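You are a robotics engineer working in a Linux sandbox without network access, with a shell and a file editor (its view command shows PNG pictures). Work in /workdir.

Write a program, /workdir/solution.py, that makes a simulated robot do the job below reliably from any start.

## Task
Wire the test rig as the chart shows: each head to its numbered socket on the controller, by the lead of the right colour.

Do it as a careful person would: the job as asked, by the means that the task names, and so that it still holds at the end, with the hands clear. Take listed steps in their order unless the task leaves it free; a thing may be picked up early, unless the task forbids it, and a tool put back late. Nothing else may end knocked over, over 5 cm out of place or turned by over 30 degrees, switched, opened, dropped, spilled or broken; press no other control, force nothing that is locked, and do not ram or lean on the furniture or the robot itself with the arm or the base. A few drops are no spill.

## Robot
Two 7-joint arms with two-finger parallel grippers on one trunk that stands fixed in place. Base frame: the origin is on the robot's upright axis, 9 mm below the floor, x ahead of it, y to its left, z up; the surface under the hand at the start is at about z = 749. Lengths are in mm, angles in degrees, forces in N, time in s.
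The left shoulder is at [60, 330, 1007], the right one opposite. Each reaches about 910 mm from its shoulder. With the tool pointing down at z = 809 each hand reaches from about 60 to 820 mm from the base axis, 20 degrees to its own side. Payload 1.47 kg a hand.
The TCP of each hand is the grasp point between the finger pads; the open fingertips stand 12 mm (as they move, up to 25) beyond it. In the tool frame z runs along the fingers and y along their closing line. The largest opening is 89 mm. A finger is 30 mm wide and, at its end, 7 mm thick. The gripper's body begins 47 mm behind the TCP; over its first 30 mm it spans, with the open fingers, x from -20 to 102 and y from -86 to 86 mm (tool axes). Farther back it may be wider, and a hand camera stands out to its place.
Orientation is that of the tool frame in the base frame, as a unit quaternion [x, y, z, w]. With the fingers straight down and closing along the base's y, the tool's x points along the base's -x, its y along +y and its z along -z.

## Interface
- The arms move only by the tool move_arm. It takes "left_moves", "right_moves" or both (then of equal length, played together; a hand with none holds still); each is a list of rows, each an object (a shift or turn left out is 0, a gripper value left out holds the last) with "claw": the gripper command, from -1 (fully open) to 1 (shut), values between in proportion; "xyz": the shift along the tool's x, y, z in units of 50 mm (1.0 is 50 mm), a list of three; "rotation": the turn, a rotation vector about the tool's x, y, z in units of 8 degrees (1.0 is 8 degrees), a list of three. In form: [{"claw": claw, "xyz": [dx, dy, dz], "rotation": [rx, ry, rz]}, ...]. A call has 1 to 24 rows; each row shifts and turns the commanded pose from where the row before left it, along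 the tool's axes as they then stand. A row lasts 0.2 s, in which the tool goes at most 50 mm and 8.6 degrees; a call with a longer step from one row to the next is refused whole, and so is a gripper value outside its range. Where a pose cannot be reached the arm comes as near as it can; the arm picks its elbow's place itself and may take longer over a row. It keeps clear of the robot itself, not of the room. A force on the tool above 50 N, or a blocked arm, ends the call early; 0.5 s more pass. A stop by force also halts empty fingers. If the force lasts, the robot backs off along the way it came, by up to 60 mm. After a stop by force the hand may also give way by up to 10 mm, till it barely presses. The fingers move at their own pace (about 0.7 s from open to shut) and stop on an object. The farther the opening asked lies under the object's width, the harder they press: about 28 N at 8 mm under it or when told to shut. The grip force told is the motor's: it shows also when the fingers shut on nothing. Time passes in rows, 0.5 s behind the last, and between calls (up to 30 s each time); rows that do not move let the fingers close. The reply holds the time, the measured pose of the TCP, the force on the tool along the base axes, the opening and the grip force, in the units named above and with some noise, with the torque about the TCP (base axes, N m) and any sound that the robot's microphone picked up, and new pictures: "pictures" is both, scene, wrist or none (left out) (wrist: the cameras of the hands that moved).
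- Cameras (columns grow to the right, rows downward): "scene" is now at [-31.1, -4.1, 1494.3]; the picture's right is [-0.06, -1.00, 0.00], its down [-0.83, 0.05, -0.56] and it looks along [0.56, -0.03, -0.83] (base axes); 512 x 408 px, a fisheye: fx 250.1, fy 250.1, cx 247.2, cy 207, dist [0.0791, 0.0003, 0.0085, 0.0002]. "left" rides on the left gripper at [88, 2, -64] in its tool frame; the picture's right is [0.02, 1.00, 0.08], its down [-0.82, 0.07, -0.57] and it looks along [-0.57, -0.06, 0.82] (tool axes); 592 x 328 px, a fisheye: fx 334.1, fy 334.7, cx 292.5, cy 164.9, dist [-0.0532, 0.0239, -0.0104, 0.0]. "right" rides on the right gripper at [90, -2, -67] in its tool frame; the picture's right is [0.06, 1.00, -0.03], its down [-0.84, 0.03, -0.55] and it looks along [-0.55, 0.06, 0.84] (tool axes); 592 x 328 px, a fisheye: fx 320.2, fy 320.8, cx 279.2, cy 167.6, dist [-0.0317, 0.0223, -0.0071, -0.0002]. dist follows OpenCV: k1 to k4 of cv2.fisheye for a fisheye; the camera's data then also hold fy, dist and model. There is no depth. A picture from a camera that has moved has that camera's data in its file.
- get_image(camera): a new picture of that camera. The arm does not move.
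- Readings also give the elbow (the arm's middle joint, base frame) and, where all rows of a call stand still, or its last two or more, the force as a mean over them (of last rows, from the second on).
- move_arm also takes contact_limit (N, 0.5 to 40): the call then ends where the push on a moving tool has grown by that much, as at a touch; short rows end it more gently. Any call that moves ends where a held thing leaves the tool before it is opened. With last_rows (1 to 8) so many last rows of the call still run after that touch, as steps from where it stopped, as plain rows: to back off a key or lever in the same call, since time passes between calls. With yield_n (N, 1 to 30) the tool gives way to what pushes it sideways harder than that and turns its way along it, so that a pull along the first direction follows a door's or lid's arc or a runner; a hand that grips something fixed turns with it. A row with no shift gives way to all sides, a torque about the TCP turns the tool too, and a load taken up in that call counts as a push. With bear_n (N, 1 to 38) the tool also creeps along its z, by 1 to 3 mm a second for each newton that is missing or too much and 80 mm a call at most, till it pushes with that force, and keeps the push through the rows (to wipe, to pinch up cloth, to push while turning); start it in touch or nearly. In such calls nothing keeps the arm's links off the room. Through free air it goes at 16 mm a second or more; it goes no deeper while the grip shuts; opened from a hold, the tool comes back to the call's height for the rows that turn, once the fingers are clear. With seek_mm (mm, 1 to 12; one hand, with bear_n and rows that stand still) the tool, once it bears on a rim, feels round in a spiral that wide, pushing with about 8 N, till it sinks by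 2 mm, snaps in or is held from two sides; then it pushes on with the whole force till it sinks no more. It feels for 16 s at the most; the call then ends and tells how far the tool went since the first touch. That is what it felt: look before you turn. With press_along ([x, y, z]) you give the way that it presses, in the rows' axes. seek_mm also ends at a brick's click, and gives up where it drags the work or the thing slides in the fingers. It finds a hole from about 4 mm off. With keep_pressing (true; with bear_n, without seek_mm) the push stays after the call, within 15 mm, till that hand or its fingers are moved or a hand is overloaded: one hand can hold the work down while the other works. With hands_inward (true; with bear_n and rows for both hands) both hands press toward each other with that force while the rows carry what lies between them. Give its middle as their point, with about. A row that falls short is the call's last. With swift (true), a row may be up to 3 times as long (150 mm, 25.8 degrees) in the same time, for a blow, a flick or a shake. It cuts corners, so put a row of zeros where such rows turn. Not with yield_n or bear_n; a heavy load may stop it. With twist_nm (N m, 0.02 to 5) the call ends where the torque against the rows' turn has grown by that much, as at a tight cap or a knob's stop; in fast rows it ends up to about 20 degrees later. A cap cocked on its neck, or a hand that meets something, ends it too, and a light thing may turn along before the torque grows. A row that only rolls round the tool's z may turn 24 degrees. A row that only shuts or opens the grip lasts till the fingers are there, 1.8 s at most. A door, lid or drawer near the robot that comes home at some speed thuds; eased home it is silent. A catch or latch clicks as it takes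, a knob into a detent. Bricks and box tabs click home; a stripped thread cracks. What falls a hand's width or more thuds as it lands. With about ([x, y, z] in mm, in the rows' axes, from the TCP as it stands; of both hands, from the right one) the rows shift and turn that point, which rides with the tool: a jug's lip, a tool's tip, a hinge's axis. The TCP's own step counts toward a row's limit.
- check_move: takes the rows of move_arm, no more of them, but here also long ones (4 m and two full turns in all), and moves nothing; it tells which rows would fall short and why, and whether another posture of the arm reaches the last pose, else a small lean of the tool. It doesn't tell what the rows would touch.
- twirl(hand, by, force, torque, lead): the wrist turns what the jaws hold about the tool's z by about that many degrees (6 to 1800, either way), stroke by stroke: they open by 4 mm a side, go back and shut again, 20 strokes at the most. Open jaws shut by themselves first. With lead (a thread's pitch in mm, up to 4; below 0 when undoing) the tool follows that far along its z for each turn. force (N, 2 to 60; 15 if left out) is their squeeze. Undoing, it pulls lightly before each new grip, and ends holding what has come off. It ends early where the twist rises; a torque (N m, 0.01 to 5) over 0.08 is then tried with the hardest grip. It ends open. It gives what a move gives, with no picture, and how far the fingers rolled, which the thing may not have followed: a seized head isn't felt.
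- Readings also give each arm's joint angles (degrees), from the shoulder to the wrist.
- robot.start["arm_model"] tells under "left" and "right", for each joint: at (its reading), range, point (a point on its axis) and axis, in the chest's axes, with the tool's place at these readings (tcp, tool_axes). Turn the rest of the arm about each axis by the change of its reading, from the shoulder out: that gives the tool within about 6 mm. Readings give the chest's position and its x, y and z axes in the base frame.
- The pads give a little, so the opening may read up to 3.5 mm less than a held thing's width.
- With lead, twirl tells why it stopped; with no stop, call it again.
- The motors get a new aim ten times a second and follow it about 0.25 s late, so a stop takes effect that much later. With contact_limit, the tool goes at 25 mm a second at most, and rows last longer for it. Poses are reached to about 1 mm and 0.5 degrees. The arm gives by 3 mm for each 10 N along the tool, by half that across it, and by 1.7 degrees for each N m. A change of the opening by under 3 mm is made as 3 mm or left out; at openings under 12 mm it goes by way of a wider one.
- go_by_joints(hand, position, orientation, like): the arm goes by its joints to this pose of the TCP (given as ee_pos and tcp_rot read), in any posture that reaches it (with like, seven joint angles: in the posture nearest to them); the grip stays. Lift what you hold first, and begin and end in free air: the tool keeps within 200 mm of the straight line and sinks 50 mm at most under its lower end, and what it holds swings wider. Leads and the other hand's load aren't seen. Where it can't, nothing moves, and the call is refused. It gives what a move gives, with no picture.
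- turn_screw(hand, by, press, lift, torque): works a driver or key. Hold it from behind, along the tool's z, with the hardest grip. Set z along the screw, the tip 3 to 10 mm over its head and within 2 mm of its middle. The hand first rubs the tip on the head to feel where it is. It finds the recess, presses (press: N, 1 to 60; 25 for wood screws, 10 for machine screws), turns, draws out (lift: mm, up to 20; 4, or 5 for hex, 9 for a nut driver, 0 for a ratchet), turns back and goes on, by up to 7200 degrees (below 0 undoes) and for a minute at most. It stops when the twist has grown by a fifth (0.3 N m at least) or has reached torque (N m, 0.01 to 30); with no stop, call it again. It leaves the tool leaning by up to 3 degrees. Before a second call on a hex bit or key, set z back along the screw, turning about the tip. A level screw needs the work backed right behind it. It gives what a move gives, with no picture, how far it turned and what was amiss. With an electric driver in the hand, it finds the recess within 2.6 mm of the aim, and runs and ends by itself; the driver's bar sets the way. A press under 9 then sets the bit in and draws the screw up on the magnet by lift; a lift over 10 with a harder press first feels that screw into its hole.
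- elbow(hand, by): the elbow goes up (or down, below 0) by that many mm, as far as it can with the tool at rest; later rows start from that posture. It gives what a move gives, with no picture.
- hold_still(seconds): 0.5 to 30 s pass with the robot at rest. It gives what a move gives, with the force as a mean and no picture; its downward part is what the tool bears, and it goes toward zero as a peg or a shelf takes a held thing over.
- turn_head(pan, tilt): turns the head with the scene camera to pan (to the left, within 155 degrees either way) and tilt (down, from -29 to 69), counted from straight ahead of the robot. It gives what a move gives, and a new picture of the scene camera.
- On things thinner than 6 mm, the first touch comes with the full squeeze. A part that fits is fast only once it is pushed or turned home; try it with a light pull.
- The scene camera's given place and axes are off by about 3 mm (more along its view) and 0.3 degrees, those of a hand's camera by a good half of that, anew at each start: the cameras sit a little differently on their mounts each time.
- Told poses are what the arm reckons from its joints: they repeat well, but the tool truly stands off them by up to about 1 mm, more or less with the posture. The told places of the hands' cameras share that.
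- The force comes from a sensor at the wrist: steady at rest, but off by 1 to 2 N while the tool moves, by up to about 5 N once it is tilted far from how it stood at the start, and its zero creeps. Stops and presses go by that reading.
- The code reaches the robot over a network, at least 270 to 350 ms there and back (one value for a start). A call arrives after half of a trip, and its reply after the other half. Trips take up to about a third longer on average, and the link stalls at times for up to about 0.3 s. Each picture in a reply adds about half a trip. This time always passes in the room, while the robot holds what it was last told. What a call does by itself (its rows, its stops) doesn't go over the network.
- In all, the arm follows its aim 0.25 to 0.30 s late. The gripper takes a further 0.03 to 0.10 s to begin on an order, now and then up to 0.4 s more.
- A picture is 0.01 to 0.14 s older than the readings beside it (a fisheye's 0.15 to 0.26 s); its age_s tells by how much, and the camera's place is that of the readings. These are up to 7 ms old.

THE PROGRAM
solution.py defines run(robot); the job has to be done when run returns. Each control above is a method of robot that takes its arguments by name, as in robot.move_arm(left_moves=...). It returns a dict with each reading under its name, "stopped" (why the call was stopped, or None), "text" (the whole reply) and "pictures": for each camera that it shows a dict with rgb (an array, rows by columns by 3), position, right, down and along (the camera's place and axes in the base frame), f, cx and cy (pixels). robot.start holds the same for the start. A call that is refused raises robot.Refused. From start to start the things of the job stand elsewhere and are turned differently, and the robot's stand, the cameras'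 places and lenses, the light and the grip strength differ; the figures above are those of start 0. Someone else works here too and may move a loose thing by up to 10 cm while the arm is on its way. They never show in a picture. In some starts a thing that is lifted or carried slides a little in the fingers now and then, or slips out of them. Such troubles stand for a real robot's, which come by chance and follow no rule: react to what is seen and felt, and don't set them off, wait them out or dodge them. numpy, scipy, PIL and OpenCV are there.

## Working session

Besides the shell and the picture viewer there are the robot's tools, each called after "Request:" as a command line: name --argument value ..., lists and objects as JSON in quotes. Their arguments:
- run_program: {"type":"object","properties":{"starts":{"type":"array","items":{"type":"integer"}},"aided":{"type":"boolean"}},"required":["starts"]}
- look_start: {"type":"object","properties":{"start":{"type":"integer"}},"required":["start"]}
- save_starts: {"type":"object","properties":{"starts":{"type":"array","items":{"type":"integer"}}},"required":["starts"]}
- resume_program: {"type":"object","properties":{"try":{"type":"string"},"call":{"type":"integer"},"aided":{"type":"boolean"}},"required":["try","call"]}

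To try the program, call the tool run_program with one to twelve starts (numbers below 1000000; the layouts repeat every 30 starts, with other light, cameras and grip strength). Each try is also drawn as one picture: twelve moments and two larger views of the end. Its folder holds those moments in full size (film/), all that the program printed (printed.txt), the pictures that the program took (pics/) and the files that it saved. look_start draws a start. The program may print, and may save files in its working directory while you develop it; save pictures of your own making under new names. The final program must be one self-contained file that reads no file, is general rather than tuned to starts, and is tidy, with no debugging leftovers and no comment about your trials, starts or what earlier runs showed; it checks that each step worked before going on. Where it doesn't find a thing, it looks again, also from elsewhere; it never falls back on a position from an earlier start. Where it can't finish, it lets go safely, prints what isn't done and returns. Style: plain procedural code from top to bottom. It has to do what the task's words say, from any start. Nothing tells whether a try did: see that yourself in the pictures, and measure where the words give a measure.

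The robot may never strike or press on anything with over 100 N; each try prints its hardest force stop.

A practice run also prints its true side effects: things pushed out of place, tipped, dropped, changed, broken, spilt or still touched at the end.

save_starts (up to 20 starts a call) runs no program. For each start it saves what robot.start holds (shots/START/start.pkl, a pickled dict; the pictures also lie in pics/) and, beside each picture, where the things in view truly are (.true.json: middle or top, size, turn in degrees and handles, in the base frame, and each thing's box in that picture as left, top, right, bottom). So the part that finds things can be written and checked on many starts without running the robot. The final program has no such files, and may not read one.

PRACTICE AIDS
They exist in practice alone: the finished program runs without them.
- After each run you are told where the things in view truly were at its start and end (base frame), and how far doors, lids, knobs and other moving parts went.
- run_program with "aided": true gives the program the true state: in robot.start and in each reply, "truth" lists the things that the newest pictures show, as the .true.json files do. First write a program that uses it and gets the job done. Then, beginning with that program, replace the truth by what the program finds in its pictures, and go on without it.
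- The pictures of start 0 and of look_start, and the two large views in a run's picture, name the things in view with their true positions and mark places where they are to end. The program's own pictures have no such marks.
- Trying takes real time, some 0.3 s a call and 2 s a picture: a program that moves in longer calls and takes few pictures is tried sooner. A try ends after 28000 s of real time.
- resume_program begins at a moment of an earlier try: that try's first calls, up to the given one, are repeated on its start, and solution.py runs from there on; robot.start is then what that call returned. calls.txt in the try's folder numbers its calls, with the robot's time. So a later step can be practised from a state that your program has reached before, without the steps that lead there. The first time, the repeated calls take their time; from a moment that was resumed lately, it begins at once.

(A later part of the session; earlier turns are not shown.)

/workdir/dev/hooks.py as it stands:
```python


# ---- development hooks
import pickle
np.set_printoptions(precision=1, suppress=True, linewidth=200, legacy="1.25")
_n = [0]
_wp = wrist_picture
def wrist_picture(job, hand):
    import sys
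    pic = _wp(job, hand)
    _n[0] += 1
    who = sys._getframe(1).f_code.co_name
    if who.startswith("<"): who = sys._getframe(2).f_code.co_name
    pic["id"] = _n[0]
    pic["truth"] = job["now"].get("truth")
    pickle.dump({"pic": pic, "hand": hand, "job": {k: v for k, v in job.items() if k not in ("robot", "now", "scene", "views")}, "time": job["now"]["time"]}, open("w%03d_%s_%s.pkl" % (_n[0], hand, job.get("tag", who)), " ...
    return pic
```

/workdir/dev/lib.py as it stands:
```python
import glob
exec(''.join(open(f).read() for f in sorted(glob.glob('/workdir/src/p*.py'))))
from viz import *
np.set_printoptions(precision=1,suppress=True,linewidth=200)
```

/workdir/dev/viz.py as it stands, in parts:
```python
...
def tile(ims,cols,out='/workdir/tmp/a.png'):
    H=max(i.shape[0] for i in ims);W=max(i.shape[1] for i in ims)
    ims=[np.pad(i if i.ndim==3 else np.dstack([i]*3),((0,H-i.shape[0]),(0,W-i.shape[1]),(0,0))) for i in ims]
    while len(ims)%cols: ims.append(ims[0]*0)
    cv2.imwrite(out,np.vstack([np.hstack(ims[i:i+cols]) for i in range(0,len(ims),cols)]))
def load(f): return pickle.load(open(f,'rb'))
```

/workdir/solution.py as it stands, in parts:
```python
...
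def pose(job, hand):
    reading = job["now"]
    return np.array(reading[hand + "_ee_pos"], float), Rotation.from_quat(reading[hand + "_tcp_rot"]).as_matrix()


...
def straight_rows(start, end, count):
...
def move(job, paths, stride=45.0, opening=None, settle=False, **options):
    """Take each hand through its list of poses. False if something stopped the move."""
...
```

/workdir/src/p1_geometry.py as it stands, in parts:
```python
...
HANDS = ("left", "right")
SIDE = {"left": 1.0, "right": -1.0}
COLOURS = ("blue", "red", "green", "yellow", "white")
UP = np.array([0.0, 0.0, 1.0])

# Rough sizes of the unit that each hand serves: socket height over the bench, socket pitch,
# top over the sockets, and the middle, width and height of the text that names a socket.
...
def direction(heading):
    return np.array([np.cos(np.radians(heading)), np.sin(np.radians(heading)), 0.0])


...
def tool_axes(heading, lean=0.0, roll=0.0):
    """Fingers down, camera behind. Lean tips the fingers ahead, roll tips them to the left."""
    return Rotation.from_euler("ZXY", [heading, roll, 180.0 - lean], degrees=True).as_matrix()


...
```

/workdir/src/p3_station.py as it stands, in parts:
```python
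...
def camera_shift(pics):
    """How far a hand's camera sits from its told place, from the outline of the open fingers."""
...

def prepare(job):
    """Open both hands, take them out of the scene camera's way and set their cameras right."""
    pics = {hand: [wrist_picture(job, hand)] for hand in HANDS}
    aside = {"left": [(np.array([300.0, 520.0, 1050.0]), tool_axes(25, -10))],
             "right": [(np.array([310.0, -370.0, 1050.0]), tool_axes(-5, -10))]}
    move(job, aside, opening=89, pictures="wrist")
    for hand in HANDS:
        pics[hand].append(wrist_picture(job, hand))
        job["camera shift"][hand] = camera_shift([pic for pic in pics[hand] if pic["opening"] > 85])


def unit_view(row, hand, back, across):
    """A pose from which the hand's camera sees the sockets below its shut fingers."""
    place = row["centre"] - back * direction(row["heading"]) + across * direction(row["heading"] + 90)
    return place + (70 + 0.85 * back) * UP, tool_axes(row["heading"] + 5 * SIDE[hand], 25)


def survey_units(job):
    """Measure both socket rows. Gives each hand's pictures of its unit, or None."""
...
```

```bash
cd /workdir && for s in 0 3 10 16 28; do echo == $s; grep -A1 -E "^(grip|front|seek|after)|rel|socket" runs/008_start$s/printed.txt | grep -v "^--" | cut -c1-175 | grep -v "^open\|^near"; done | head -120
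```

```text
== 0
grip 27.9 left [384.  369.4 776.4] F [0.1, -0.3, 0.5] open 13.2 J [ 15.  -2. -22. 157.  -6.  27. -44.] []
      inhand [-5.9 -0.  20.7] dyaw -0.7 tilt 90
front 35.3 left [536.8  75.8 862.4] F [0.3, -0.3, 0.0] open 13.5 J [  36.   19.   -8.  112.    2.   47. -154.] []
      inhand [-5.2 -0.7 20.7] dyaw -2.4 tilt 91
socket 4 pose err [ 1.5  0.  -1.7] hole [-0.  -0.2  0. ]
seek 44.6 left [562.8  74.1 864.5] F [-0.6, -0.1, 0.4] open 13.2 J [  34.   25.   -7.  101.    1.   56. -155.] ['the left tool went since the first touch: [6.6, -1.1, 1.3]', '
      inhand [-5.3 -0.9 21.4] dyaw 10.9 tilt 87
   rel [-11.5  -0.5  -0.4]
after 47.8 left [563.   74.  924.3] F [0.3, -0.2, 0.0] open 26.4 J [  34.   18.   -7.  102.    1.   58. -155.] []
      inhand [-0.9  0.1 81.4] dyaw 9.8 tilt 88
grip 62.1 right [ 393.9 -388.9  774.8] F [0.6, -0.2, 0.4] open 13.2 J [ 18.   1. -28. 154.  -2.  28. -28.] []
      inhand [-6.6  0.6 19.2] dyaw 1.2 tilt 90
front 69.9 right [ 519.3 -289.   828.4] F [0.4, -0.1, 0.0] open 13.5 J [  22.    9.  -17.  132.    4.   36. -175.] []
      inhand [-7.7  0.4 19.8] dyaw 1.3 tilt 90
socket 4 pose err [-0.4  0.6 -0. ] hole [-0.  -1.  -0.2]
seek 77.6 right [ 547.8 -291.2  829. ] F [-0.5, 0.1, -0.1] open 13.2 J [  15.   15.  -11.  122.    3.   43. -175.] ['the right tool went since the first touch: [8.4, 0.1, 0.7]
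      inhand [-7.4 -0.3 18.9] dyaw -3.6 tilt 89
   rel [-12.2   0.5  -0.8]
after 80.8 right [ 547.3 -291.2  888.7] F [0.3, 0.1, -0.1] open 26.4 J [  15.    7.  -11.  123.    2.   47. -174.] []
      inhand [-3.5 -0.7 79. ] dyaw -2.5 tilt 89
== 3
grip 27.0 left [400.3 425.7 765.3] F [0.1, -0.6, 1.0] open 13.7 J [ 27.   5. -41. 153.   1.  24. -85.] []
      inhand [-5.7  0.2 20.6] dyaw -2.0 tilt 90
front 32.5 left [586.3 155.2 853.7] F [-0.5, -0.2, -0.5] open 13.7 J [  41.   23.  -25.  109.   12.   47. -164.] []
      inhand [-5.6  0.3 21. ] dyaw -2.1 tilt 90
socket 4 pose err [-0.2  0.5 -0. ] hole None
seek 38.0 left [614.8 157.  854.3] F [-2.0, 0.2, 0.2] open 13.7 J [  37.   30.  -23.   98.   12.   55. -165.] ['the left tool went since the first touch: [8.1, 0.5, 1.2]', 'he
      inhand [-5.3 -0.  20.3] dyaw 8.7 tilt 88
   rel [-12.3  -0.2  -0.6]
after 41.3 left [615.3 157.4 914. ] F [0.1, -0.2, -0.4] open 26.3 J [  38.   24.  -24.   98.   10.   58. -164.] []
      inhand [-0.6  0.  80.1] dyaw 7.8 tilt 89
grip 54.0 right [ 457.1 -186.8  765.3] F [0.0, 0.0, 0.5] open 13.7 J [ 35.  14. -13. 139.   0.  28. -77.] []
      inhand [-6.2 -0.2 20.7] dyaw 0.1 tilt 90
front 59.2 right [ 620.1 -209.3  820.6] F [0.2, 0.3, 0.1] open 14.1 J [  19.   28.   -8.  106.    4.   44. -175.] []
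      inhand [-5.9 -0.2 19.9] dyaw 0.2 tilt 90
socket 4 pose err [-0.2 -0.4 -0.5] hole [ 0.1 -0.7 -0.2]
seek 68.0 right [ 648.9 -206.9  822.2] F [-1.7, -0.2, 0.6] open 13.7 J [  14.   37.   -4.   88.    3.   59. -176.] ['the right tool went since the first touch: [8.1, 1.2, 2.6]
      inhand [-5.8  0.4 20.8] dyaw 11.7 tilt 85
   rel [-12.7   0.2  -1.3]
after 71.3 right [ 648.8 -207.4  882. ] F [0.1, 0.4, 0.3] open 26.3 J [  15.   28.   -4.   95.    2.   55. -174.] []
      inhand [-0.1  1.  81.1] dyaw 7.7 tilt 87
== 10
grip 28.6 left [457.3 473.1 762.9] F [-0.2, 0.4, 0.1] open 13.6 J [ 34.  23. -50. 137.  28.  33. -88.] []
      inhand [-5.3  0.1 20.3] dyaw 1.0 tilt 90
front 35.9 left [588.9 239.7 852.1] F [0.0, 0.1, 0.0] open 13.6 J [  26.   19.  -18.  114.    8.   45. -175.] []
      inhand [-6.   0.3 20.5] dyaw 3.0 tilt 90
socket 4 pose err [-0.1 -1.4  0.2] hole None
seek 43.2 left [614.3 241.3 853.2] F [-0.5, 0.3, -0.3] open 13.6 J [  23.   26.  -15.  103.    8.   53. -176.] ['the left tool went since the first touch: [7.8, -0.3, 1.8]', '
      inhand [-5.9 -0.4 20.1] dyaw 18.7 tilt 86
   rel [-9.3  0.2 -1.3]
after 46.6 left [614.7 240.8 912.7] F [-0.1, 0.1, 0.1] open 25.6 J [  23.   19.  -16.  103.    6.   56. -174.] []
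      inhand [-1.3  0.5 79.9] dyaw 16.7 tilt 87
grip 60.5 right [ 499.  -157.9  763. ] F [-0.1, 0.1, 0.7] open 14.1 J [ 23.  22.  -1. 126.  -4.  34. -54.] []
      inhand [ 8.5  1.9 19.5] dyaw -1.2 tilt 90
front 66.1 right [585.2  93.9 820.2] F [0.1, -0.1, 0.0] open 13.6 J [  29.   49.   16.   72.  -16.   59. -133.] []
      inhand [ 8.4 -1.9 20.7] dyaw 8.3 tilt 96
socket 0 pose err [-0.5 -0.5  0.8] hole [-0.   0.2  0.8]
seek 86.3 right [618.8  94.7 818.3] F [-5.4, 1.2, 0.4] open 13.6 J [  31.   59.   15.   54.  -17.   69. -136.] ['the right tool went since the first touch: [0.0, -1.2, -1.9]']
      inhand [ 8.7 -1.8 21. ] dyaw 6.0 tilt 95
   rel [-17.1  -0.4   1.9]
after 90.2 right [622.9  91.3 879.8] F [0.0, 0.1, 0.0] open 25.6 J [  29.   54.   17.   53.  -16.   72. -137.] []
      inhand [ 14.2  -8.7 136.2] dyaw 44.4 tilt 90
== 16
grip 28.2 left [496.7 271.9 771.5] F [0.2, 0.2, 0.0] open 13.6 J [-22.  18.  30. 134. -22.  32. -66.] []
      inhand [-6.   0.1 19.9] dyaw -2.1 tilt 90
front 33.5 left [688.  174.6 857.7] F [0.0, 0.1, -0.4] open 13.6 J [ -13.   45.   38.   80.  -30.   62. -152.] []
      inhand [-7.  -0.3 20.1] dyaw -3.6 tilt 90
socket 4 pose err [ 0.3  0.4 -0.6] hole None
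seek 49.3 left [714.6 174.5 859.2] F [-0.8, -0.1, -0.8] open 13.6 J [  -8.   54.   37.   63.  -29.   72. -157.] ['the left tool went since the first touch: [9.4, 1.3, 0.9]', '
      inhand [-5.7  0.2 19.1] dyaw 11.9 tilt 89
   rel [-10.9   1.4  -0.9]
after 52.6 left [714.5 174.6 919.4] F [-0.2, 0.6, -0.2] open 26.4 J [  -8.   47.   38.   64.  -28.   74. -156.] []
      inhand [-1.5  0.  79.6] dyaw 11.5 tilt 89
grip 64.2 right [ 608.8 -328.5  772.8] F [-0.7, -0.2, 0.4] open 13.6 J [  21.   32.  -22.  110.   13.   40. -108.] []
      inhand [-5.5  0.  22.1] dyaw 0.4 tilt 90
front 70.1 right [681.6  26.6 829.1] F [-0.2, -0.2, 0.2] open 13.6 J [  32.   60.   -3.   48.    2.   69. -148.] []
      inhand [-4.3 -0.4 21.4] dyaw 2.6 tilt 91
socket 0 pose err [-0.3  0.5  0.3] hole [0.  0.  1.2]
seek 84.7 right [699.5  24.7 828.8] F [-2.7, -0.2, -0.4] open 13.6 J [  30.   71.   -3.   28.    2.   78. -148.] []
      inhand [-4.5  0.5 21. ] dyaw 2.8 tilt 90
   rel [-1.7 -0.5  1.2]
after 88.0 right [699.1  24.3 840.1] F [-0.3, -0.2, -0.3] open 25.6 J [  30.   74.   -3.   21.    1.   82. -148.] []
      inhand [ 7.1 11.3 87.9] dyaw -4.2 tilt 90
== 28
grip 27.1 left [379.2 366.3 757.7] F [0.1, 0.3, 0.1] open 13.6 J [ 50.   1. -55. 159.  -7.  21. -72.] []
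      inhand [-6.   0.2 20.1] dyaw 0.3 tilt 90
front 32.8 left [560.8  74.8 847.6] F [0.1, -0.1, 0.2] open 13.6 J [  59.   28.  -35.  107.   19.   48. -167.] []
      inhand [-7.1  0.4 20. ] dyaw 18.5 tilt 93
socket 4 pose err [ 0.8  1.  -0.1] hole [-0.  -0.2 -0.5]
seek 43.6 left [587.7  72.9 846.8] F [-2.2, 0.1, 0.0] open 13.6 J [  50.   36.  -31.   92.   22.   61. -171.] ['the left tool went since the first touch: [9.7, 0.2, 1.0]', 'he
      inhand [-6.5 -0.4 19.5] dyaw -5.7 tilt 89
   rel [-11.7   0.2   0.4]
after 47.2 left [588.7  73.1 906.7] F [0.0, -0.3, 0.1] open 26.2 J [  54.   27.  -34.   96.   16.   59. -166.] []
      inhand [-0.8 -0.5 79.8] dyaw -6.2 tilt 89
grip 64.0 right [ 449.7 -299.   757.3] F [-0.5, 0.0, -0.3] open 15.7 J [ 40.  13. -32. 145.   9.  25. -86.] []
      inhand [-6.1 -1.2 19.6] dyaw -0.0 tilt 90
front 69.5 right [ 548.6 -293.6  812.5] F [-0.2, -0.1, -0.1] open 15.7 J [  11.   15.   -7.  126.    3.   35. -175.] []
      inhand [-6.5 -1.2 18.9] dyaw 0.1 tilt 90
socket 4 pose err [ 0.4 -0.5 -0.1] hole [0.  0.2 0. ]
seek 76.7 right [ 570.6 -293.3  810.8] F [-2.1, -0.1, 0.6] open 13.6 J [   8.   22.   -4.  116.    3.   45. -176.] ['the right tool went since the first touch: [5.6, 0.6, 0.5]
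      inhand [-6.9 -0.6 13.6] dyaw 46.7 tilt 78
   rel [-6.4  0.3  1.8]
after 80.1 right [ 571.  -293.3  870.7] F [-0.2, -0.1, -0.3] open 26.2 J [   8.   13.   -4.  119.    1.   46. -174.] []
      inhand [-2.1 -0.7 74.9] dyaw 42.2 tilt 80
```

```bash
cd /workdir && python -c "
import sys; sys.path.insert(0,'dev')
from lib import *
ims=[]
for s,h in ((0,'left'),(3,'right'),(16,'left')):
  for tag in ('front','after'):
    f=glob.glob(f'runs/008_start{s}/w*_{h}_{tag}.pkl')[0]
    p=load(f)['pic']
    ims.append((255*(p['rgb'][...,::-1]/255.)**.7).astype(np.uint8))
tile(ims,2)
"
```

```text
(no output)
```

View /workdir/tmp/a.png

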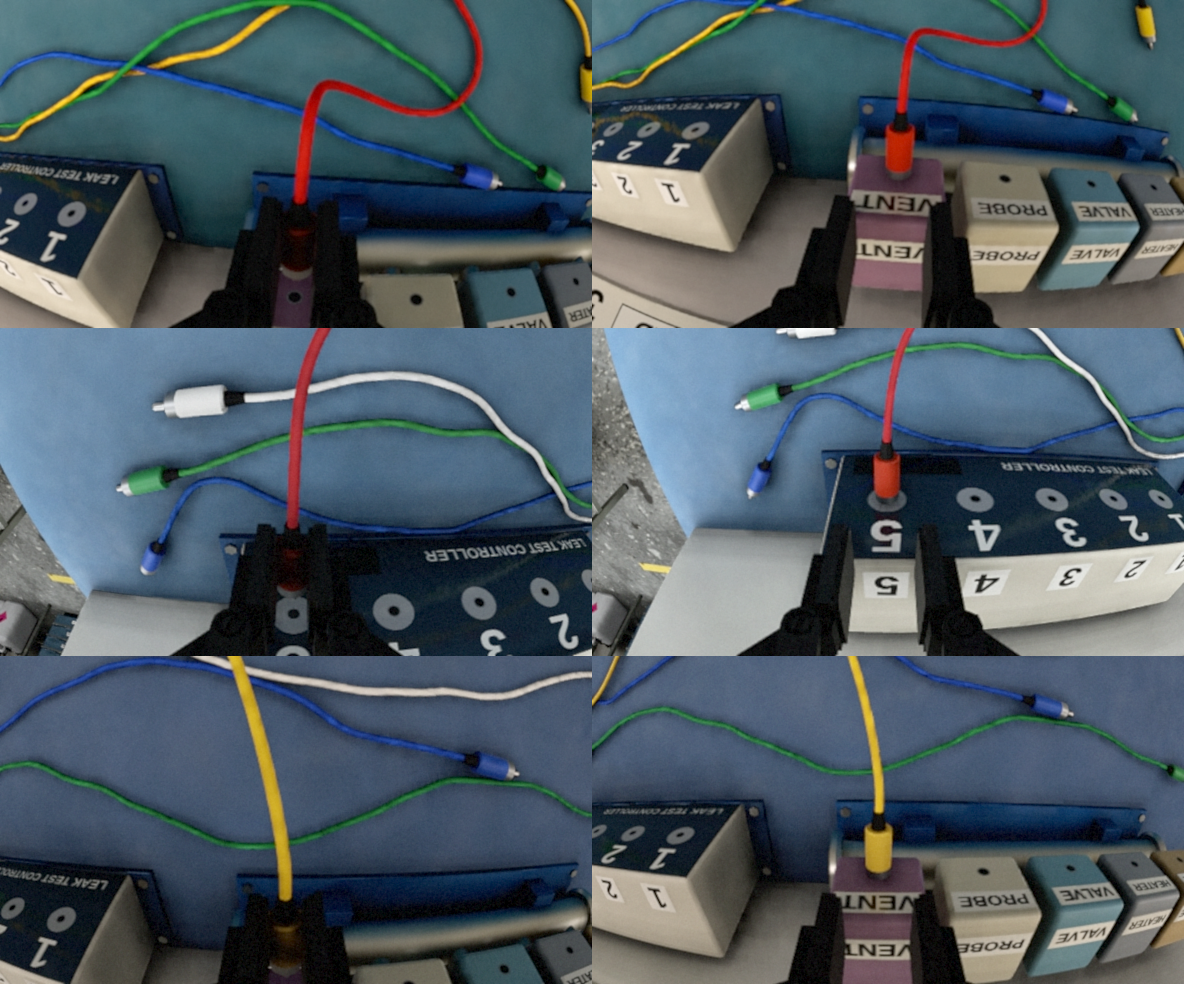

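```bash
cd /workdir
cat > dev/ik.py <<'E'
import pickle,numpy as np
from scipy.spatial.transform import Rotation as Ro
from scipy.optimize import least_squares
D=pickle.load(open('/workdir/shots/0/start.pkl','rb'));M=D['arm_model'];C=np.array(D['chest position'])
def fk(h,q,pts=False):
    m=M[h];R=np.eye(3);t=np.zeros(3);P=[]
    for i in range(7):
        p=np.array(m['point'][i]);r=Ro.from_rotvec(np.array(m['axis'][i])*np.radians(q[i]-m['at'][i])).as_matrix()
        P.append(R@p+t+C)
        t=t+R@(p-r@p);R=R@r
    if pts: return P
    return R@np.array(m['tcp'])+t+C,R@np.array(m['tool_axes']).T
def ik(h,p,R,q0):
    lo,hi=np.array(M[h]['range']).T
    def f(q):
        a,B=fk(h,q);return np.r_[a-p,200*Ro.from_matrix(B.T@R).as_rotvec(),.002*(q-q0)]
    s=least_squares(f,np.clip(q0,lo+1,hi-1),bounds=(lo,hi));return s.x,np.linalg.norm(s.fun[:6])
E
python -c "
import sys; sys.path.insert(0,'dev')
from lib import *
from ik import *
q0=np.array([40,0,-30,120,0,50,-150.])
for p,h,roll in (((600,480,855),-5,0),((600,480,855),-5,15),((490,445,842),0,0),((715,480,855),-5,0),((715,480,855),-5,15),((715,-60,855),0,0),((715,-60,855),0,-20),((300,520,1050),25,0),((350,430,1090),10,0)):
  for lean in (3,):
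    q,e=ik('left',np.array(p,float),tool_axes(h,lean,roll),q0);print('L',p,h,roll,q,round(e,1),fk('left',q,True)[3])
for p,h,roll in (((715,25,830),0,0),((715,25,830),0,15),((715,100,830),0,20),((715,100,830),0,30),((600,-430,830),5,0),((715,-430,830),5,0)):
  for lean in (3,10):
    q,e=ik('right',np.array(p,float),tool_axes(h,lean,roll),q0);print('R',p,h,roll,lean,q,round(e,1),fk('right',q,True)[3])
for p,h in (((230,330,755),90),((260,330,755),90),((300,330,755),90),((230,450,755),90),((230,200,755),90),((230,330,755),180)):
    q,e=ik('left',np.array(p,float),tool_axes(h,3),np.array([20,0,-20,150,0,30,-80.]));print('L',p,h,q,round(e,1),fk('left',q,True)[3])
"
```

```text
L (600, 480, 855) -5 0 [ -67.    39.3   60.8  105.2  -40.1   57.  -175. ] 0.0 [ 182.3  501.2 1217.5]
L (600, 480, 855) -5 15 [ -32.8   22.1   23.1  111.5  -31.8   45.1 -175. ] 0.0 [ 201.2  396.6 1260.4]
L (490, 445, 842) 0 0 [ -90.7   19.4   76.1  133.8  -27.7   41.8 -175. ] 0.0 [ 109.3  440.1 1279.2]
L (715, 480, 855) -5 0 [ -46.7   60.9   60.8   68.9  -51.8   74.1 -175. ] 0.0 [ 277.4  494.  1127. ]
L (715, 480, 855) -5 15 [ -26.8   44.4   26.2   77.5  -37.5   60.  -175. ] 0.0 [ 283.3  417.2 1183.3]
L (715, -60, 855) 0 0 [  31.6   72.6   -1.7   22.9    0.1   77.4 -148.9] 20.4 [ 312.2  176.7 1044.6]
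L (715, -60, 855) 0 -20 [  27.3   63.9   -2.7   41.3   21.    64.4 -160.5] 0.0 [ 315.2  200.9 1089.1]
L (300, 520, 1050) 25 0 [   8.   -45.9  -32.2  135.1  -23.1   83.4 -169.1] 0.0 [-114.   382.5 1243. ]
L (350, 430, 1090) 10 0 [  21.8  -42.   -26.9  128.3  -18.2   87.5 -169. ] 0.0 [ -81.   411.7 1256.3]
R (715, 25, 830) 0 0 3 [  29.2   74.3   -1.5   22.9   -0.    78.4 -151.2] 7.8 [ 319.1 -186.6 1035.9]
R (715, 25, 830) 0 0 10 [  35.8   62.7  -13.9   46.6    8.2   62.9 -152.9] 0.0 [ 297.3 -174.2 1096.2]
R (715, 25, 830) 0 15 3 [  27.4   61.3   -5.    48.6   18.9   62.1 -162. ] 0.0 [ 312.5 -204.4 1101.7]
R (715, 25, 830) 0 15 10 [  29.9   53.8   -5.9   64.3   18.1   47.5 -162.1] 0.0 [ 294.1 -201.3 1138.1]
R (715, 100, 830) 0 20 3 [  25.7   77.    16.5   22.9    0.1   67.2 -151.7] 4.9 [ 320.7 -187.7 1023.8]
R (715, 100, 830) 0 20 10 [  32.2   63.4   -3.5   48.4   19.1   50.5 -157. ] 0.0 [ 303.1 -180.7 1091.6]
R (715, 100, 830) 0 30 3 [  25.9   67.4    3.4   42.2   26.5   56.2 -164.6] 0.0 [ 319.9 -200.3 1071.5]
R (715, 100, 830) 0 30 10 [  27.3   59.1    3.5   59.    27.2   41.1 -166.3] 0.0 [ 305.7 -199.6 1112.6]
R (600, -430, 830) 5 0 3 [ -53.8   32.4   48.   110.1  -31.1   48.2 -175. ] 0.0 [ 201.7 -457.7 1235.5]
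R (600, -430, 830) 5 0 10 [ -57.6   29.2   48.8  117.3  -31.5   36.8 -175. ] 0.0 [ 186. -455. 1246.]
R (715, -430, 830) 5 0 3 [ -37.3   52.9   43.9   75.3  -37.5   63.3 -175. ] 0.0 [ 286.  -456.3 1153.7]
R (715, -430, 830) 5 0 10 [ -39.7   47.2   40.9   85.9  -34.8   49.7 -175. ] 0.0 [ 267.8 -458.1 1177.2]
L (230, 330, 755) 90 [ 48.4 -84.  -88.5 181.  -90.   86.8 -40.5] 3.5 [ -94.5  582.5 1039. ]
L (260, 330, 755) 90 [ 19.  -23.6 -30.5 181.  -38.7  23.9 -63.3] 0.0 [  -3.3  379.9 1293.7]
L (300, 330, 755) 90 [ 10.7 -12.8 -13.7 174.6 -19.   18.8 -74.5] 0.0 [  46.9  345.1 1304.1]
L (230, 450, 755) 90 [-18.9 -21.9 -27.9 181.  -37.4  20.3 -99.9] 0.0 [ -10.8  331.7 1296.3]
L (230, 200, 755) 90 [ 33.8 -17.9   6.2 178.6  -1.1  21.1 -49.3] 0.0 [  23.2  347.6 1302. ]
L (230, 330, 755) 180 [ 40.1 -50.  -71.6 181.  -69.9  52.   39.8] 0.0 [ -71.9  505.9 1207.9]
```

```bash
cd /workdir && python - <<'E'
import re
s=open('src/p3_station.py').read()
old=s[s.index('def prepare(job):'):s.index('def unit_view')]
new='''def unwind(job, hand, place, axes):
    """Go by the joints into the posture in which the wrist has most of its turn to the outside."""
    try:
        job["now"] = job["robot"].go_by_joints(hand=hand, position=place.tolist(), like=USUAL_POSTURE,
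                                               orientation=Rotation.from_matrix(axes).as_quat().tolist())
    except job["robot"].Refused:
        return False
    return not job["now"]["stopped"]


def prepare(job):
    """Open both hands, take them out of the scene camera's way and set their cameras right."""
    pics = {hand: [wrist_picture(job, hand)] for hand in HANDS}
    aside = {"left": [(np.array([300.0, 520.0, 1050.0]), tool_axes(25, -10))],
             "right": [(np.array([310.0, -370.0, 1050.0]), tool_axes(-5, -10))]}
    for hand in HANDS:
        if job["now"][hand + "_joint angles"][6] > 0:
            unwind(job, hand, *aside[hand][0])
    move(job, aside, opening=89, pictures="wrist")
    for hand in HANDS:
        pics[hand].append(wrist_picture(job, hand))
        job["camera shift"][hand] = camera_shift([pic for pic in pics[hand] if pic["opening"] > 85])


'''
s=s.replace(old,new)
open('src/p3_station.py','w').write(s)
s=open('src/p1_geometry.py').read()
s=s.replace('UP = np.array([0.0, 0.0, 1.0])\n','UP = np.array([0.0, 0.0, 1.0])\nUSUAL_POSTURE = [20.0, -40.0, -30.0, 130.0, -20.0, 85.0, -160.0]\n')
open('src/p1_geometry.py','w').write(s)
E
cat > dev/exp6.py <<'E'

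LOG = open("log.txt", "w")
def log(*a): print(*a, file=LOG, flush=True)

def run(robot):
    job = {"robot": robot, "now": robot.start, "camera shift": {h: np.zeros(3) for h in HANDS}}
    prepare(job)
    log(job["now"]["text"])
    pics = survey_units(job)
    pickle.dump(job["scene"], open("scene.pkl", "wb"))
    rows = job["rows"]; log(job["now"]["time"], rows)
    hd = (rows["left"]["heading"] + rows["right"]["heading"]) / 2
    o = (rows["left"]["centre"] + rows["right"]["centre"]) / 2 - 77.5 * UP
    def view(h, u, d, z, turn):
        return o + SIDE[h] * u * direction(hd + 90) - d * direction(hd) + z * UP, tool_axes(hd + SIDE[h] * turn)
    for tag, a in (("overA", (300, 250, 360, 12)), ("overB", (190, 170, 330, 75))):
        move(job, {h: [view(h, *a)] for h in HANDS}, pictures="wrist")
        job["tag"] = tag
        for h in HANDS:
            wrist_picture(job, h); log(tag, h, pose(job, h)[0] - view(h, *a)[0], job["now"][h + "_joint angles"])
        if tag == "overA": T = job["now"]["truth"]
    rws = straight_rows(pose(job, "left"), (o + 100 * UP + 200 * direction(hd - 90), tool_axes(hd)), 2)
    c = robot.check_move(left_moves=rws); log({k: v for k, v in c.items() if k != "truth"})
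    c = robot.check_move(left_moves=rws[:1]); log({k: v for k, v in c.items() if k != "truth"})
    paths = {}
    for h in HANDS:
        c = [t for t in T if t["name"] == "blue plug"]
        t = max(c, key=lambda t: t["centre"][1] * SIDE[h])
        c = np.array(t["centre"]); a = t["yaw"] % 180 + 90
        a = a if np.sin(np.radians(a)) * SIDE[h] > 0 else a - 180
        if (c - o) @ direction(hd + 90) * SIDE[h] > 130 and (c - o) @ direction(hd) < -20:
            paths[h] = [(c + 170 * UP - 5 * direction(a), tool_axes(a))]
    move(job, paths, pictures="wrist", opening=22)
    job["tag"] = "close"
    for h in paths: wrist_picture(job, h)
E
cat src/p*.py dev/hooks.py dev/exp6.py > solution.py
```

```text
(no output)
```

Request:
run_program --starts '[0,1,2,3,4,5,6,7,8,9]' --aided true

```text
start 0: the program ran to its end; ended at 25 s after 10 calls; force stops 0; side effects: none; picture: runs/009_start0/film.png
truly, at the start (base frame, mm): blue lead middle [502.0, -119.0, 752.0]; blue plug middle [575.0, 196.0, 756.0], turned 166.0 degrees; blue plug middle [387.0, -391.0, 756.0], turned -70.0 degrees; red lead middle [408.0, 73.0, 752.0]; red plug middle [379.0, 374.0, 756.0], turned -132.0 degrees; red plug middle [335.0, -227.0, 756.0], turned 169.0 degrees; green lead middle [520.0, -33.0, 753.0]; green plug middle [574.0, 269.0, 756.0], turned 159.0 degrees; green plug middle [552.0, -353.0, 756.0], turned 0.0 degrees; yellow lead middle [494.0, -15.0, 753.0]; yellow plug middle [493.0, 271.0, 756.0], turned -62.0 degrees; yellow plug middle [526.0, -327.0, 756.0], turned -33.0 degrees; white lead middle [342.0, -52.0, 753.0]; white plug middle [330.0, 262.0, 756.0], turned -161.0 degrees; white plug middle [354.0, -370.0, 756.0], turned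 3.0 degrees
truly, at the end (base frame, mm): blue lead middle [502.0, -119.0, 752.0]; blue plug middle [575.0, 196.0, 756.0], turned 166.0 degrees; blue plug middle [387.0, -391.0, 756.0], turned -70.0 degrees; red lead middle [408.0, 73.0, 752.0]; red plug middle [379.0, 374.0, 756.0], turned -132.0 degrees; red plug middle [335.0, -227.0, 756.0], turned 169.0 degrees; green lead middle [520.0, -33.0, 753.0]; green plug middle [574.0, 269.0, 756.0], turned 159.0 degrees; green plug middle [552.0, -353.0, 756.0], turned 0.0 degrees; yellow lead middle [494.0, -15.0, 753.0]; yellow plug middle [493.0, 271.0, 756.0], turned -62.0 degrees; yellow plug middle [526.0, -327.0, 756.0], turned -33.0 degrees; white lead middle [342.0, -52.0, 753.0]; white plug middle [330.0, 262.0, 756.0], turned -161.0 degrees; white plug middle [354.0, -370.0, 756.0], turned 3.0 degrees

start 1: the program ran to its end; ended at 24 s after 10 calls; force stops 0; side effects: none; picture: runs/009_start1/film.png
truly, at the start (base frame, mm): blue lead middle [529.0, 43.0, 753.0]; blue plug middle [489.0, 369.0, 756.0], turned -172.0 degrees; blue plug middle [569.0, -284.0, 756.0], turned 4.0 degrees; red lead middle [337.0, 193.0, 754.0]; red plug middle [321.0, 504.0, 756.0], turned -30.0 degrees; red plug middle [317.0, -94.0, 756.0], turned -45.0 degrees; green lead middle [397.0, 86.0, 752.0]; green plug middle [389.0, 404.0, 756.0], turned -28.0 degrees; green plug middle [525.0, -195.0, 756.0], turned -113.0 degrees; yellow lead middle [332.0, 112.0, 753.0]; yellow plug middle [306.0, 438.0, 756.0], turned 174.0 degrees; yellow plug middle [357.0, -215.0, 756.0], turned 5.0 degrees; white lead middle [508.0, 201.0, 755.0]; white plug middle [506.0, 483.0, 756.0], turned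 172.0 degrees; white plug middle [513.0, -89.0, 756.0], turned -11.0 degrees
truly, at the end (base frame, mm): blue lead middle [529.0, 43.0, 753.0]; blue plug middle [489.0, 369.0, 756.0], turned -172.0 degrees; blue plug middle [569.0, -284.0, 756.0], turned 4.0 degrees; red lead middle [337.0, 193.0, 754.0]; red plug middle [321.0, 504.0, 756.0], turned -30.0 degrees; red plug middle [317.0, -94.0, 756.0], turned -45.0 degrees; green lead middle [397.0, 86.0, 752.0]; green plug middle [389.0, 404.0, 756.0], turned -28.0 degrees; green plug middle [525.0, -195.0, 756.0], turned -113.0 degrees; yellow lead middle [332.0, 112.0, 753.0]; yellow plug middle [306.0, 438.0, 756.0], turned 174.0 degrees; yellow plug middle [357.0, -215.0, 756.0], turned 5.0 degrees; white lead middle [508.0, 201.0, 755.0]; white plug middle [506.0, 483.0, 756.0], turned 172.0 degrees; white plug middle [513.0, -89.0, 756.0], turned -11.0 degrees; cold cap middle [379.0, 746.0, 756.0], turned -43.0 degrees

start 2: the program ran to its end; ended at 25 s after 10 calls; force stops 0; side effects: none; picture: runs/009_start2/film.png
truly, at the start (base frame, mm): blue lead middle [337.0, -36.0, 748.0]; blue plug middle [407.0, 260.0, 751.0], turned -11.0 degrees; blue plug middle [301.0, -335.0, 751.0], turned 152.0 degrees; red lead middle [294.0, 10.0, 747.0]; red plug middle [227.0, 319.0, 751.0], turned 22.0 degrees; red plug middle [279.0, -294.0, 751.0], turned -46.0 degrees; green lead middle [482.0, -42.0, 748.0]; green plug middle [447.0, 267.0, 751.0], turned -139.0 degrees; green plug middle [513.0, -347.0, 751.0], turned -38.0 degrees; yellow lead middle [377.0, -14.0, 748.0]; yellow plug middle [333.0, 281.0, 751.0], turned -13.0 degrees; yellow plug middle [478.0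, -303.0, 751.0], turned -137.0 degrees; white lead middle [391.0, 25.0, 749.0]; white plug middle [370.0, 354.0, 751.0], turned -177.0 degrees; white plug middle [400.0, -304.0, 751.0], turned 2.0 degrees
truly, at the end (base frame, mm): blue lead middle [337.0, -36.0, 748.0]; blue plug middle [407.0, 260.0, 751.0], turned -11.0 degrees; blue plug middle [301.0, -335.0, 751.0], turned 152.0 degrees; red lead middle [294.0, 10.0, 747.0]; red plug middle [227.0, 319.0, 751.0], turned 22.0 degrees; red plug middle [279.0, -294.0, 751.0], turned -46.0 degrees; green lead middle [482.0, -42.0, 748.0]; green plug middle [447.0, 267.0, 751.0], turned -139.0 degrees; green plug middle [513.0, -347.0, 751.0], turned -38.0 degrees; yellow lead middle [377.0, -14.0, 748.0]; yellow plug middle [333.0, 281.0, 751.0], turned -13.0 degrees; yellow plug middle [478.0, -303.0, 751.0], turned -137.0 degrees; white lead middle [391.0, 25.0, 749.0]; white plug middle [370.0, 354.0, 751.0], turned -177.0 degrees; white plug middle [400.0, -304.0, 751.0], turned 2.0 degrees

start 3: the program ran to its end; ended at 25 s after 10 calls; force stops 0; side effects: none; picture: runs/009_start3/film.png
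truly, at the start (base frame, mm): blue lead middle [629.0, -32.0, 742.0]; blue plug middle [600.0, 270.0, 746.0], turned -109.0 degrees; blue plug middle [703.0, -311.0, 745.0], turned 60.0 degrees; red lead middle [422.0, 123.0, 741.0]; red plug middle [398.0, 433.0, 745.0], turned -161.0 degrees; red plug middle [458.0, -194.0, 745.0], turned -172.0 degrees; green lead middle [586.0, 15.0, 742.0]; green plug middle [586.0, 320.0, 745.0], turned 153.0 degrees; green plug middle [630.0, -298.0, 745.0], turned 18.0 degrees; yellow lead middle [525.0, 193.0, 744.0]; yellow plug middle [560.0, 494.0, 745.0], turned -60.0 degrees; yellow plug middle [488.0, -122.0, 745.0], turned -178.0 degrees; white lead middle [579.0, 45.0, 743.0]; white plug middle [507.0, 341.0, 745.0], turned -179.0 degrees; white plug middle [579.0, -260.0, 745.0], turned 7.0 degrees
truly, at the end (base frame, mm): blue lead middle [629.0, -32.0, 742.0]; blue plug middle [600.0, 270.0, 746.0], turned -109.0 degrees; blue plug middle [703.0, -311.0, 745.0], turned 60.0 degrees; red lead middle [422.0, 123.0, 741.0]; red plug middle [398.0, 433.0, 745.0], turned -161.0 degrees; red plug middle [458.0, -194.0, 745.0], turned -172.0 degrees; green lead middle [586.0, 15.0, 742.0]; green plug middle [630.0, -298.0, 745.0], turned 18.0 degrees; yellow lead middle [525.0, 193.0, 744.0]; yellow plug middle [488.0, -122.0, 745.0], turned -178.0 degrees; white lead middle [579.0, 45.0, 743.0]; white plug middle [507.0, 341.0, 745.0], turned -179.0 degrees; white plug middle [579.0, -260.0, 745.0], turned 7.0 degrees

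start 4: the program ran to its end; ended at 23 s after 10 calls; force stops 0; side effects: none; picture: runs/009_start4/film.png
truly, at the start (base frame, mm): blue lead middle [399.0, -27.0, 742.0]; blue plug middle [410.0, 276.0, 745.0], turned -159.0 degrees; blue plug middle [440.0, -330.0, 745.0], turned -30.0 degrees; red lead middle [258.0, 8.0, 742.0]; red plug middle [254.0, 304.0, 745.0], turned -1.0 degrees; red plug middle [258.0, -303.0, 745.0], turned -160.0 degrees; green lead middle [481.0, 74.0, 742.0]; green plug middle [529.0, 357.0, 745.0], turned -168.0 degrees; green plug middle [470.0, -218.0, 746.0], turned -50.0 degrees; yellow lead middle [301.0, 1.0, 742.0]; yellow plug middle [344.0, 297.0, 746.0], turned -18.0 degrees; yellow plug middle [302.0, -319.0, 745.0], turned -172.0 degrees; white lead middle [354.0, 4.0, 742.0]; white plug middle [387.0, 331.0, 745.0], turned 174.0 degrees; white plug middle [322.0, -323.0, 745.0], turned -6.0 degrees
truly, at the end (base frame, mm): blue lead middle [399.0, -27.0, 742.0]; blue plug middle [410.0, 276.0, 745.0], turned -159.0 degrees; blue plug middle [440.0, -330.0, 745.0], turned -30.0 degrees; red lead middle [258.0, 8.0, 742.0]; red plug middle [254.0, 304.0, 745.0], turned -1.0 degrees; red plug middle [258.0, -303.0, 745.0], turned -160.0 degrees; green lead middle [481.0, 74.0, 742.0]; green plug middle [529.0, 357.0, 745.0], turned -168.0 degrees; green plug middle [470.0, -218.0, 746.0], turned -50.0 degrees; yellow lead middle [301.0, 1.0, 742.0]; yellow plug middle [344.0, 297.0, 746.0], turned -18.0 degrees; yellow plug middle [302.0, -319.0, 745.0], turned -172.0 degrees; white lead middle [354.0, 4.0, 742.0]; white plug middle [387.0, 331.0, 745.0], turned 174.0 degrees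; white plug middle [322.0, -323.0, 745.0], turned -6.0 degrees

start 5: the program ran to its end; ended at 37 s after 14 calls; force stops 0; side effects: none; picture: runs/009_start5/film.png
truly, at the start (base frame, mm): blue lead middle [424.0, 133.0, 734.0]; blue plug middle [337.0, 445.0, 738.0], turned 13.0 degrees; blue plug middle [414.0, -184.0, 738.0], turned -24.0 degrees; red lead middle [248.0, 160.0, 734.0]; red plug middle [265.0, 470.0, 737.0], turned -24.0 degrees; red plug middle [277.0, -127.0, 738.0], turned -112.0 degrees; green lead middle [498.0, 43.0, 734.0]; green plug middle [494.0, 364.0, 737.0], turned -178.0 degrees; green plug middle [531.0, -233.0, 738.0], turned 61.0 degrees; yellow lead middle [338.0, 35.0, 734.0]; yellow plug middle [300.0, 355.0, 737.0], turned 3.0 degrees; yellow plug middle [373.0, -267.0, 737.0], turned -133.0 degrees; white lead middle [446.0, 241.0, 734.0]; white plug middle [391.0, 555.0, 737.0], turned -7.0 degrees; white plug middle [502.0, -77.0, 737.0], turned -161.0 degrees; thumb nut middle [343.0, 758.0, 737.0], turned -54.0 degrees
truly, at the end (base frame, mm): blue lead middle [424.0, 133.0, 734.0]; blue plug middle [337.0, 445.0, 738.0], turned 13.0 degrees; blue plug middle [414.0, -184.0, 738.0], turned -24.0 degrees; red lead middle [248.0, 160.0, 734.0]; red plug middle [265.0, 470.0, 737.0], turned -24.0 degrees; red plug middle [277.0, -127.0, 738.0], turned -112.0 degrees; green lead middle [498.0, 43.0, 734.0]; green plug middle [494.0, 364.0, 737.0], turned -178.0 degrees; green plug middle [531.0, -233.0, 738.0], turned 61.0 degrees; yellow lead middle [338.0, 35.0, 734.0]; yellow plug middle [300.0, 355.0, 737.0], turned 3.0 degrees; yellow plug middle [373.0, -267.0, 737.0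], turned -133.0 degrees; white lead middle [446.0, 241.0, 734.0]; white plug middle [391.0, 555.0, 737.0], turned -7.0 degrees; white plug middle [502.0, -77.0, 737.0], turned -161.0 degrees; thumb nut middle [343.0, 758.0, 737.0], turned -54.0 degrees

start 6: the program ran to its end; ended at 23 s after 10 calls; force stops 0; side effects: none; picture: runs/009_start6/film.png
truly, at the start (base frame, mm): blue lead middle [400.0, 57.0, 736.0]; blue plug middle [436.0, 355.0, 740.0], turned -171.0 degrees; blue plug middle [424.0, -251.0, 740.0], turned -18.0 degrees; red lead middle [303.0, 78.0, 736.0]; red plug middle [362.0, 385.0, 740.0], turned 158.0 degrees; red plug middle [266.0, -240.0, 740.0], turned 171.0 degrees; green lead middle [532.0, 120.0, 736.0]; green plug middle [551.0, 419.0, 740.0], turned -8.0 degrees; green plug middle [478.0, -177.0, 740.0], turned -176.0 degrees; yellow lead middle [334.0, -40.0, 736.0]; yellow plug middle [372.0, 264.0, 740.0], turned 171.0 degrees; yellow plug middle [294.0, -349.0, 740.0], turned -7.0 degrees; white lead middle [523.0, 202.0, 737.0]; white plug middle [586.0, 513.0, 740.0], turned -165.0 degrees; white plug middle [515.0, -121.0, 740.0], turned 4.0 degrees
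truly, at the end (base frame, mm): blue lead middle [400.0, 57.0, 736.0]; blue plug middle [436.0, 355.0, 740.0], turned -171.0 degrees; blue plug middle [424.0, -251.0, 740.0], turned -18.0 degrees; red lead middle [303.0, 78.0, 736.0]; red plug middle [362.0, 385.0, 740.0], turned 158.0 degrees; red plug middle [266.0, -240.0, 740.0], turned 171.0 degrees; green lead middle [532.0, 120.0, 736.0]; green plug middle [551.0, 419.0, 740.0], turned -8.0 degrees; green plug middle [478.0, -177.0, 740.0], turned -176.0 degrees; yellow lead middle [334.0, -40.0, 736.0]; yellow plug middle [372.0, 264.0, 740.0], turned 171.0 degrees; yellow plug middle [294.0, -349.0, 740.0], turned -7.0 degrees; white lead middle [523.0, 202.0, 737.0]; white plug middle [586.0, 513.0, 740.0], turned -165.0 degrees; white plug middle [515.0, -121.0, 740.0], turned 4.0 degrees

start 7: the program ran to its end; ended at 26 s after 10 calls; force stops 0; side effects: none; picture: runs/009_start7/film.png
truly, at the start (base frame, mm): blue lead middle [504.0, 5.0, 735.0]; blue plug middle [444.0, 329.0, 739.0], turned 11.0 degrees; blue plug middle [565.0, -318.0, 739.0], turned 11.0 degrees; red lead middle [415.0, 51.0, 735.0]; red plug middle [352.0, 356.0, 739.0], turned -133.0 degrees; red plug middle [524.0, -250.0, 739.0], turned 29.0 degrees; green lead middle [504.0, 117.0, 735.0]; green plug middle [463.0, 437.0, 739.0], turned -165.0 degrees; green plug middle [557.0, -203.0, 739.0], turned 8.0 degrees; yellow lead middle [369.0, 77.0, 736.0]; yellow plug middle [284.0, 359.0, 739.0], turned 52.0 degrees; yellow plug middle [399.0, -221.0, 739.0], turned 163.0 degrees; white lead middle [529.0, 211.0, 735.0]; white plug middle [483.0, 536.0, 739.0], turned -172.0 degrees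; white plug middle [578.0, -115.0, 739.0], turned 8.0 degrees
truly, at the end (base frame, mm): blue lead middle [504.0, 5.0, 735.0]; blue plug middle [444.0, 329.0, 739.0], turned 11.0 degrees; blue plug middle [565.0, -318.0, 739.0], turned 11.0 degrees; red lead middle [415.0, 51.0, 735.0]; red plug middle [352.0, 356.0, 739.0], turned -133.0 degrees; red plug middle [524.0, -250.0, 739.0], turned 29.0 degrees; green lead middle [504.0, 117.0, 735.0]; green plug middle [463.0, 437.0, 739.0], turned -165.0 degrees; green plug middle [557.0, -203.0, 739.0], turned 8.0 degrees; yellow lead middle [369.0, 77.0, 736.0]; yellow plug middle [284.0, 359.0, 739.0], turned 52.0 degrees; yellow plug middle [399.0, -221.0, 739.0], turned 163.0 degrees; white lead middle [529.0, 211.0, 735.0]; white plug middle [578.0, -115.0, 739.0], turned 8.0 degrees

start 8: the program ran to its end; ended at 23 s after 10 calls; force stops 0; side effects: none; picture: runs/009_start8/film.png
truly, at the start (base frame, mm): blue lead middle [548.0, -41.0, 738.0]; blue plug middle [478.0, 254.0, 740.0], turned -13.0 degrees; blue plug middle [603.0, -354.0, 739.0], turned -22.0 degrees; red lead middle [390.0, 17.0, 736.0]; red plug middle [398.0, 326.0, 739.0], turned -36.0 degrees; red plug middle [409.0, -302.0, 740.0], turned 4.0 degrees; green lead middle [528.0, 128.0, 738.0]; green plug middle [522.0, 457.0, 739.0], turned 0.0 degrees; green plug middle [582.0, -193.0, 740.0], turned -144.0 degrees; yellow lead middle [369.0, 24.0, 736.0]; yellow plug middle [459.0, 310.0, 739.0], turned 158.0 degrees; yellow plug middle [370.0, -277.0, 739.0], turned -149.0 degrees; white lead middle [532.0, 56.0, 737.0]; white plug middle [559.0, 347.0, 739.0], turned -140.0 degrees; white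 plug middle [478.0, -240.0, 740.0], turned -78.0 degrees
truly, at the end (base frame, mm): blue lead middle [548.0, -41.0, 738.0]; blue plug middle [478.0, 254.0, 740.0], turned -13.0 degrees; blue plug middle [603.0, -354.0, 739.0], turned -22.0 degrees; red lead middle [390.0, 17.0, 736.0]; red plug middle [398.0, 326.0, 739.0], turned -36.0 degrees; red plug middle [409.0, -302.0, 740.0], turned 4.0 degrees; green lead middle [528.0, 128.0, 738.0]; green plug middle [522.0, 457.0, 739.0], turned 0.0 degrees; green plug middle [582.0, -193.0, 740.0], turned -144.0 degrees; yellow lead middle [369.0, 24.0, 736.0]; yellow plug middle [459.0, 310.0, 739.0], turned 158.0 degrees; yellow plug middle [370.0, -277.0, 739.0], turned -149.0 degrees; white lead middle [532.0, 56.0, 737.0]; white plug middle [559.0, 347.0, 739.0], turned -140.0 degrees; white plug middle [478.0, -240.0, 740.0], turned -78.0 degrees

start 9: the program ran to its end; ended at 25 s after 10 calls; force stops 0; side effects: none; picture: runs/009_start9/film.png
truly, at the start (base frame, mm): blue lead middle [497.0, -73.0, 736.0]; blue plug middle [559.0, 242.0, 740.0], turned -7.0 degrees; blue plug middle [434.0, -384.0, 740.0], turned 164.0 degrees; red lead middle [406.0, 6.0, 736.0]; red plug middle [427.0, 307.0, 740.0], turned -45.0 degrees; red plug middle [342.0, -279.0, 740.0], turned -58.0 degrees; green lead middle [580.0, -170.0, 737.0]; green plug middle [577.0, 136.0, 740.0], turned -20.0 degrees; green plug middle [594.0, -478.0, 740.0], turned -147.0 degrees; yellow lead middle [524.0, 24.0, 737.0]; yellow plug middle [493.0, 339.0, 740.0], turned -157.0 degrees; yellow plug middle [527.0, -277.0, 740.0], turned -171.0 degrees; white lead middle [554.0, -88.0, 737.0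]; white plug middle [527.0, 239.0, 740.0], turned -170.0 degrees; white plug middle [582.0, -416.0, 740.0], turned 6.0 degrees
truly, at the end (base frame, mm): blue lead middle [497.0, -73.0, 736.0]; blue plug middle [559.0, 242.0, 740.0], turned -7.0 degrees; blue plug middle [434.0, -384.0, 740.0], turned 164.0 degrees; red lead middle [406.0, 6.0, 736.0]; red plug middle [427.0, 307.0, 740.0], turned -45.0 degrees; red plug middle [342.0, -279.0, 740.0], turned -58.0 degrees; green lead middle [580.0, -170.0, 737.0]; green plug middle [577.0, 136.0, 740.0], turned -20.0 degrees; green plug middle [594.0, -478.0, 740.0], turned -147.0 degrees; yellow lead middle [524.0, 24.0, 737.0]; yellow plug middle [493.0, 339.0, 740.0], turned -157.0 degrees; yellow plug middle [527.0, -277.0, 740.0], turned -171.0 degrees; white lead middle [554.0, -88.0, 737.0]; white plug middle [527.0, 239.0, 740.0], turned -170.0 degrees; white plug middle [582.0, -416.0, 740.0], turned 6.0 degrees; cold cap middle [584.0, 597.0, 740.0], turned -51.0 degrees
```

```bash
cd /workdir && cat runs/009_start5/log.txt | cut -c1-900; cat runs/009_start5/calls.txt; python -c "
import sys; sys.path.insert(0,'dev')
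from lib import *
ims=[]
for s in (0,5):
  for tag in ('overA','overB'):
   for h in ('right','left'):
    f=glob.glob(f'runs/009_start{s}/w*_{h}_{tag}.pkl')[0]
    p=load(f)['pic']
    ims.append((255*(p['rgb'][...,::-1]/255.)**.7).astype(np.uint8))
tile(ims,2)
"
```

```text
time: 8.9
left_ee_pos: [299.7, 519.9, 1049.7]
left_tcp_rot: [-0.216, 0.973, -0.018, -0.083]
left_ft_force: [-0.1, 0.0, 0.0]
left_mean force: [-0.06, 0.09, 0.05]
left_moment: [0.0, -0.01, 0.0]
left_opening: 88.8
left_finger_force: 0.0
left_joint angles: [39.9, -51.5, -49.7, 123.5, -32.5, 103.3, -154.0]
left_elbow: [-74.0, 494.0, 1215.9]
right_ee_pos: [309.8, -369.9, 1049.7]
right_tcp_rot: [0.045, 0.995, 0.003, -0.087]
right_ft_force: [0.0, 0.1, 0.0]
right_mean force: [-0.22, -0.51, -0.12]
right_moment: [-0.02, 0.0, 0.01]
right_opening: 88.8
right_finger_force: 0.1
right_joint angles: [33.9, -42.9, -29.0, 132.7, -16.2, 96.1, -161.8]
right_elbow: [-63.2, -444.0, 1253.0]
left joints allow a turn about the tool's z of: [70.0, -360.0]
right joints allow a turn about the tool's z of: [360.0, -90.0]
chest position: [0.0, 0.1, 1007.0]
chest axes: [[1.0, 0.0, 0.0], [0.0, 1.0, 0.0], [0.0, 0.0, 1.0]]
head pan, tilt: [8.9, 62.5]
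27.2 {'left': {'centre': array([512.8, 328.4, 820.6]), 'heading': 2.711068452061457, 'pitch': 57.62086276172105}, 'right': {'centre': array([531.1, -50.8, 789.3]), 'heading': 2.8068904260417242, 'pitch': 50.87123206645742}}
overA left [-0.3 -0.6  0.6] [40.4, -66.8, -29.1, 133.8, -28.3, 108.0, -146.9]
overA right [ 0.4  0.1 -0.2] [46.8, -39.6, -7.7, 130.8, -5.2, 88.6, -129.8]
overB left [1.1 0.9 0.2] [28.8, -41.7, -18.9, 135.3, -12.2, 84.5, -86.4]
overB right [0.  0.3 0.1] [36.4, -14.4, 4.8, 116.9, 1.4, 77.5, -67.2]
{'stopped': None, 'text': 'every row is in reach', 'every row is in reach': '', 'pictures': {}}
{'stopped': None, 'text': 'every row is in reach', 'every row is in reach': '', 'pictures': {}}
1 6.3 s go_by_joints
2 8.9 s move_arm
3 10.9 s turn_head
4 15.0 s move_arm
5 17.3 s move_arm
6 19.9 s move_arm
7 22.2 s move_arm
8 24.5 s move_arm
9 27.2 s move_arm
10 30.1 s move_arm
11 33.3 s move_arm
12 33.9 s check_move
13 34.2 s check_move
14 36.6 s move_arm
```

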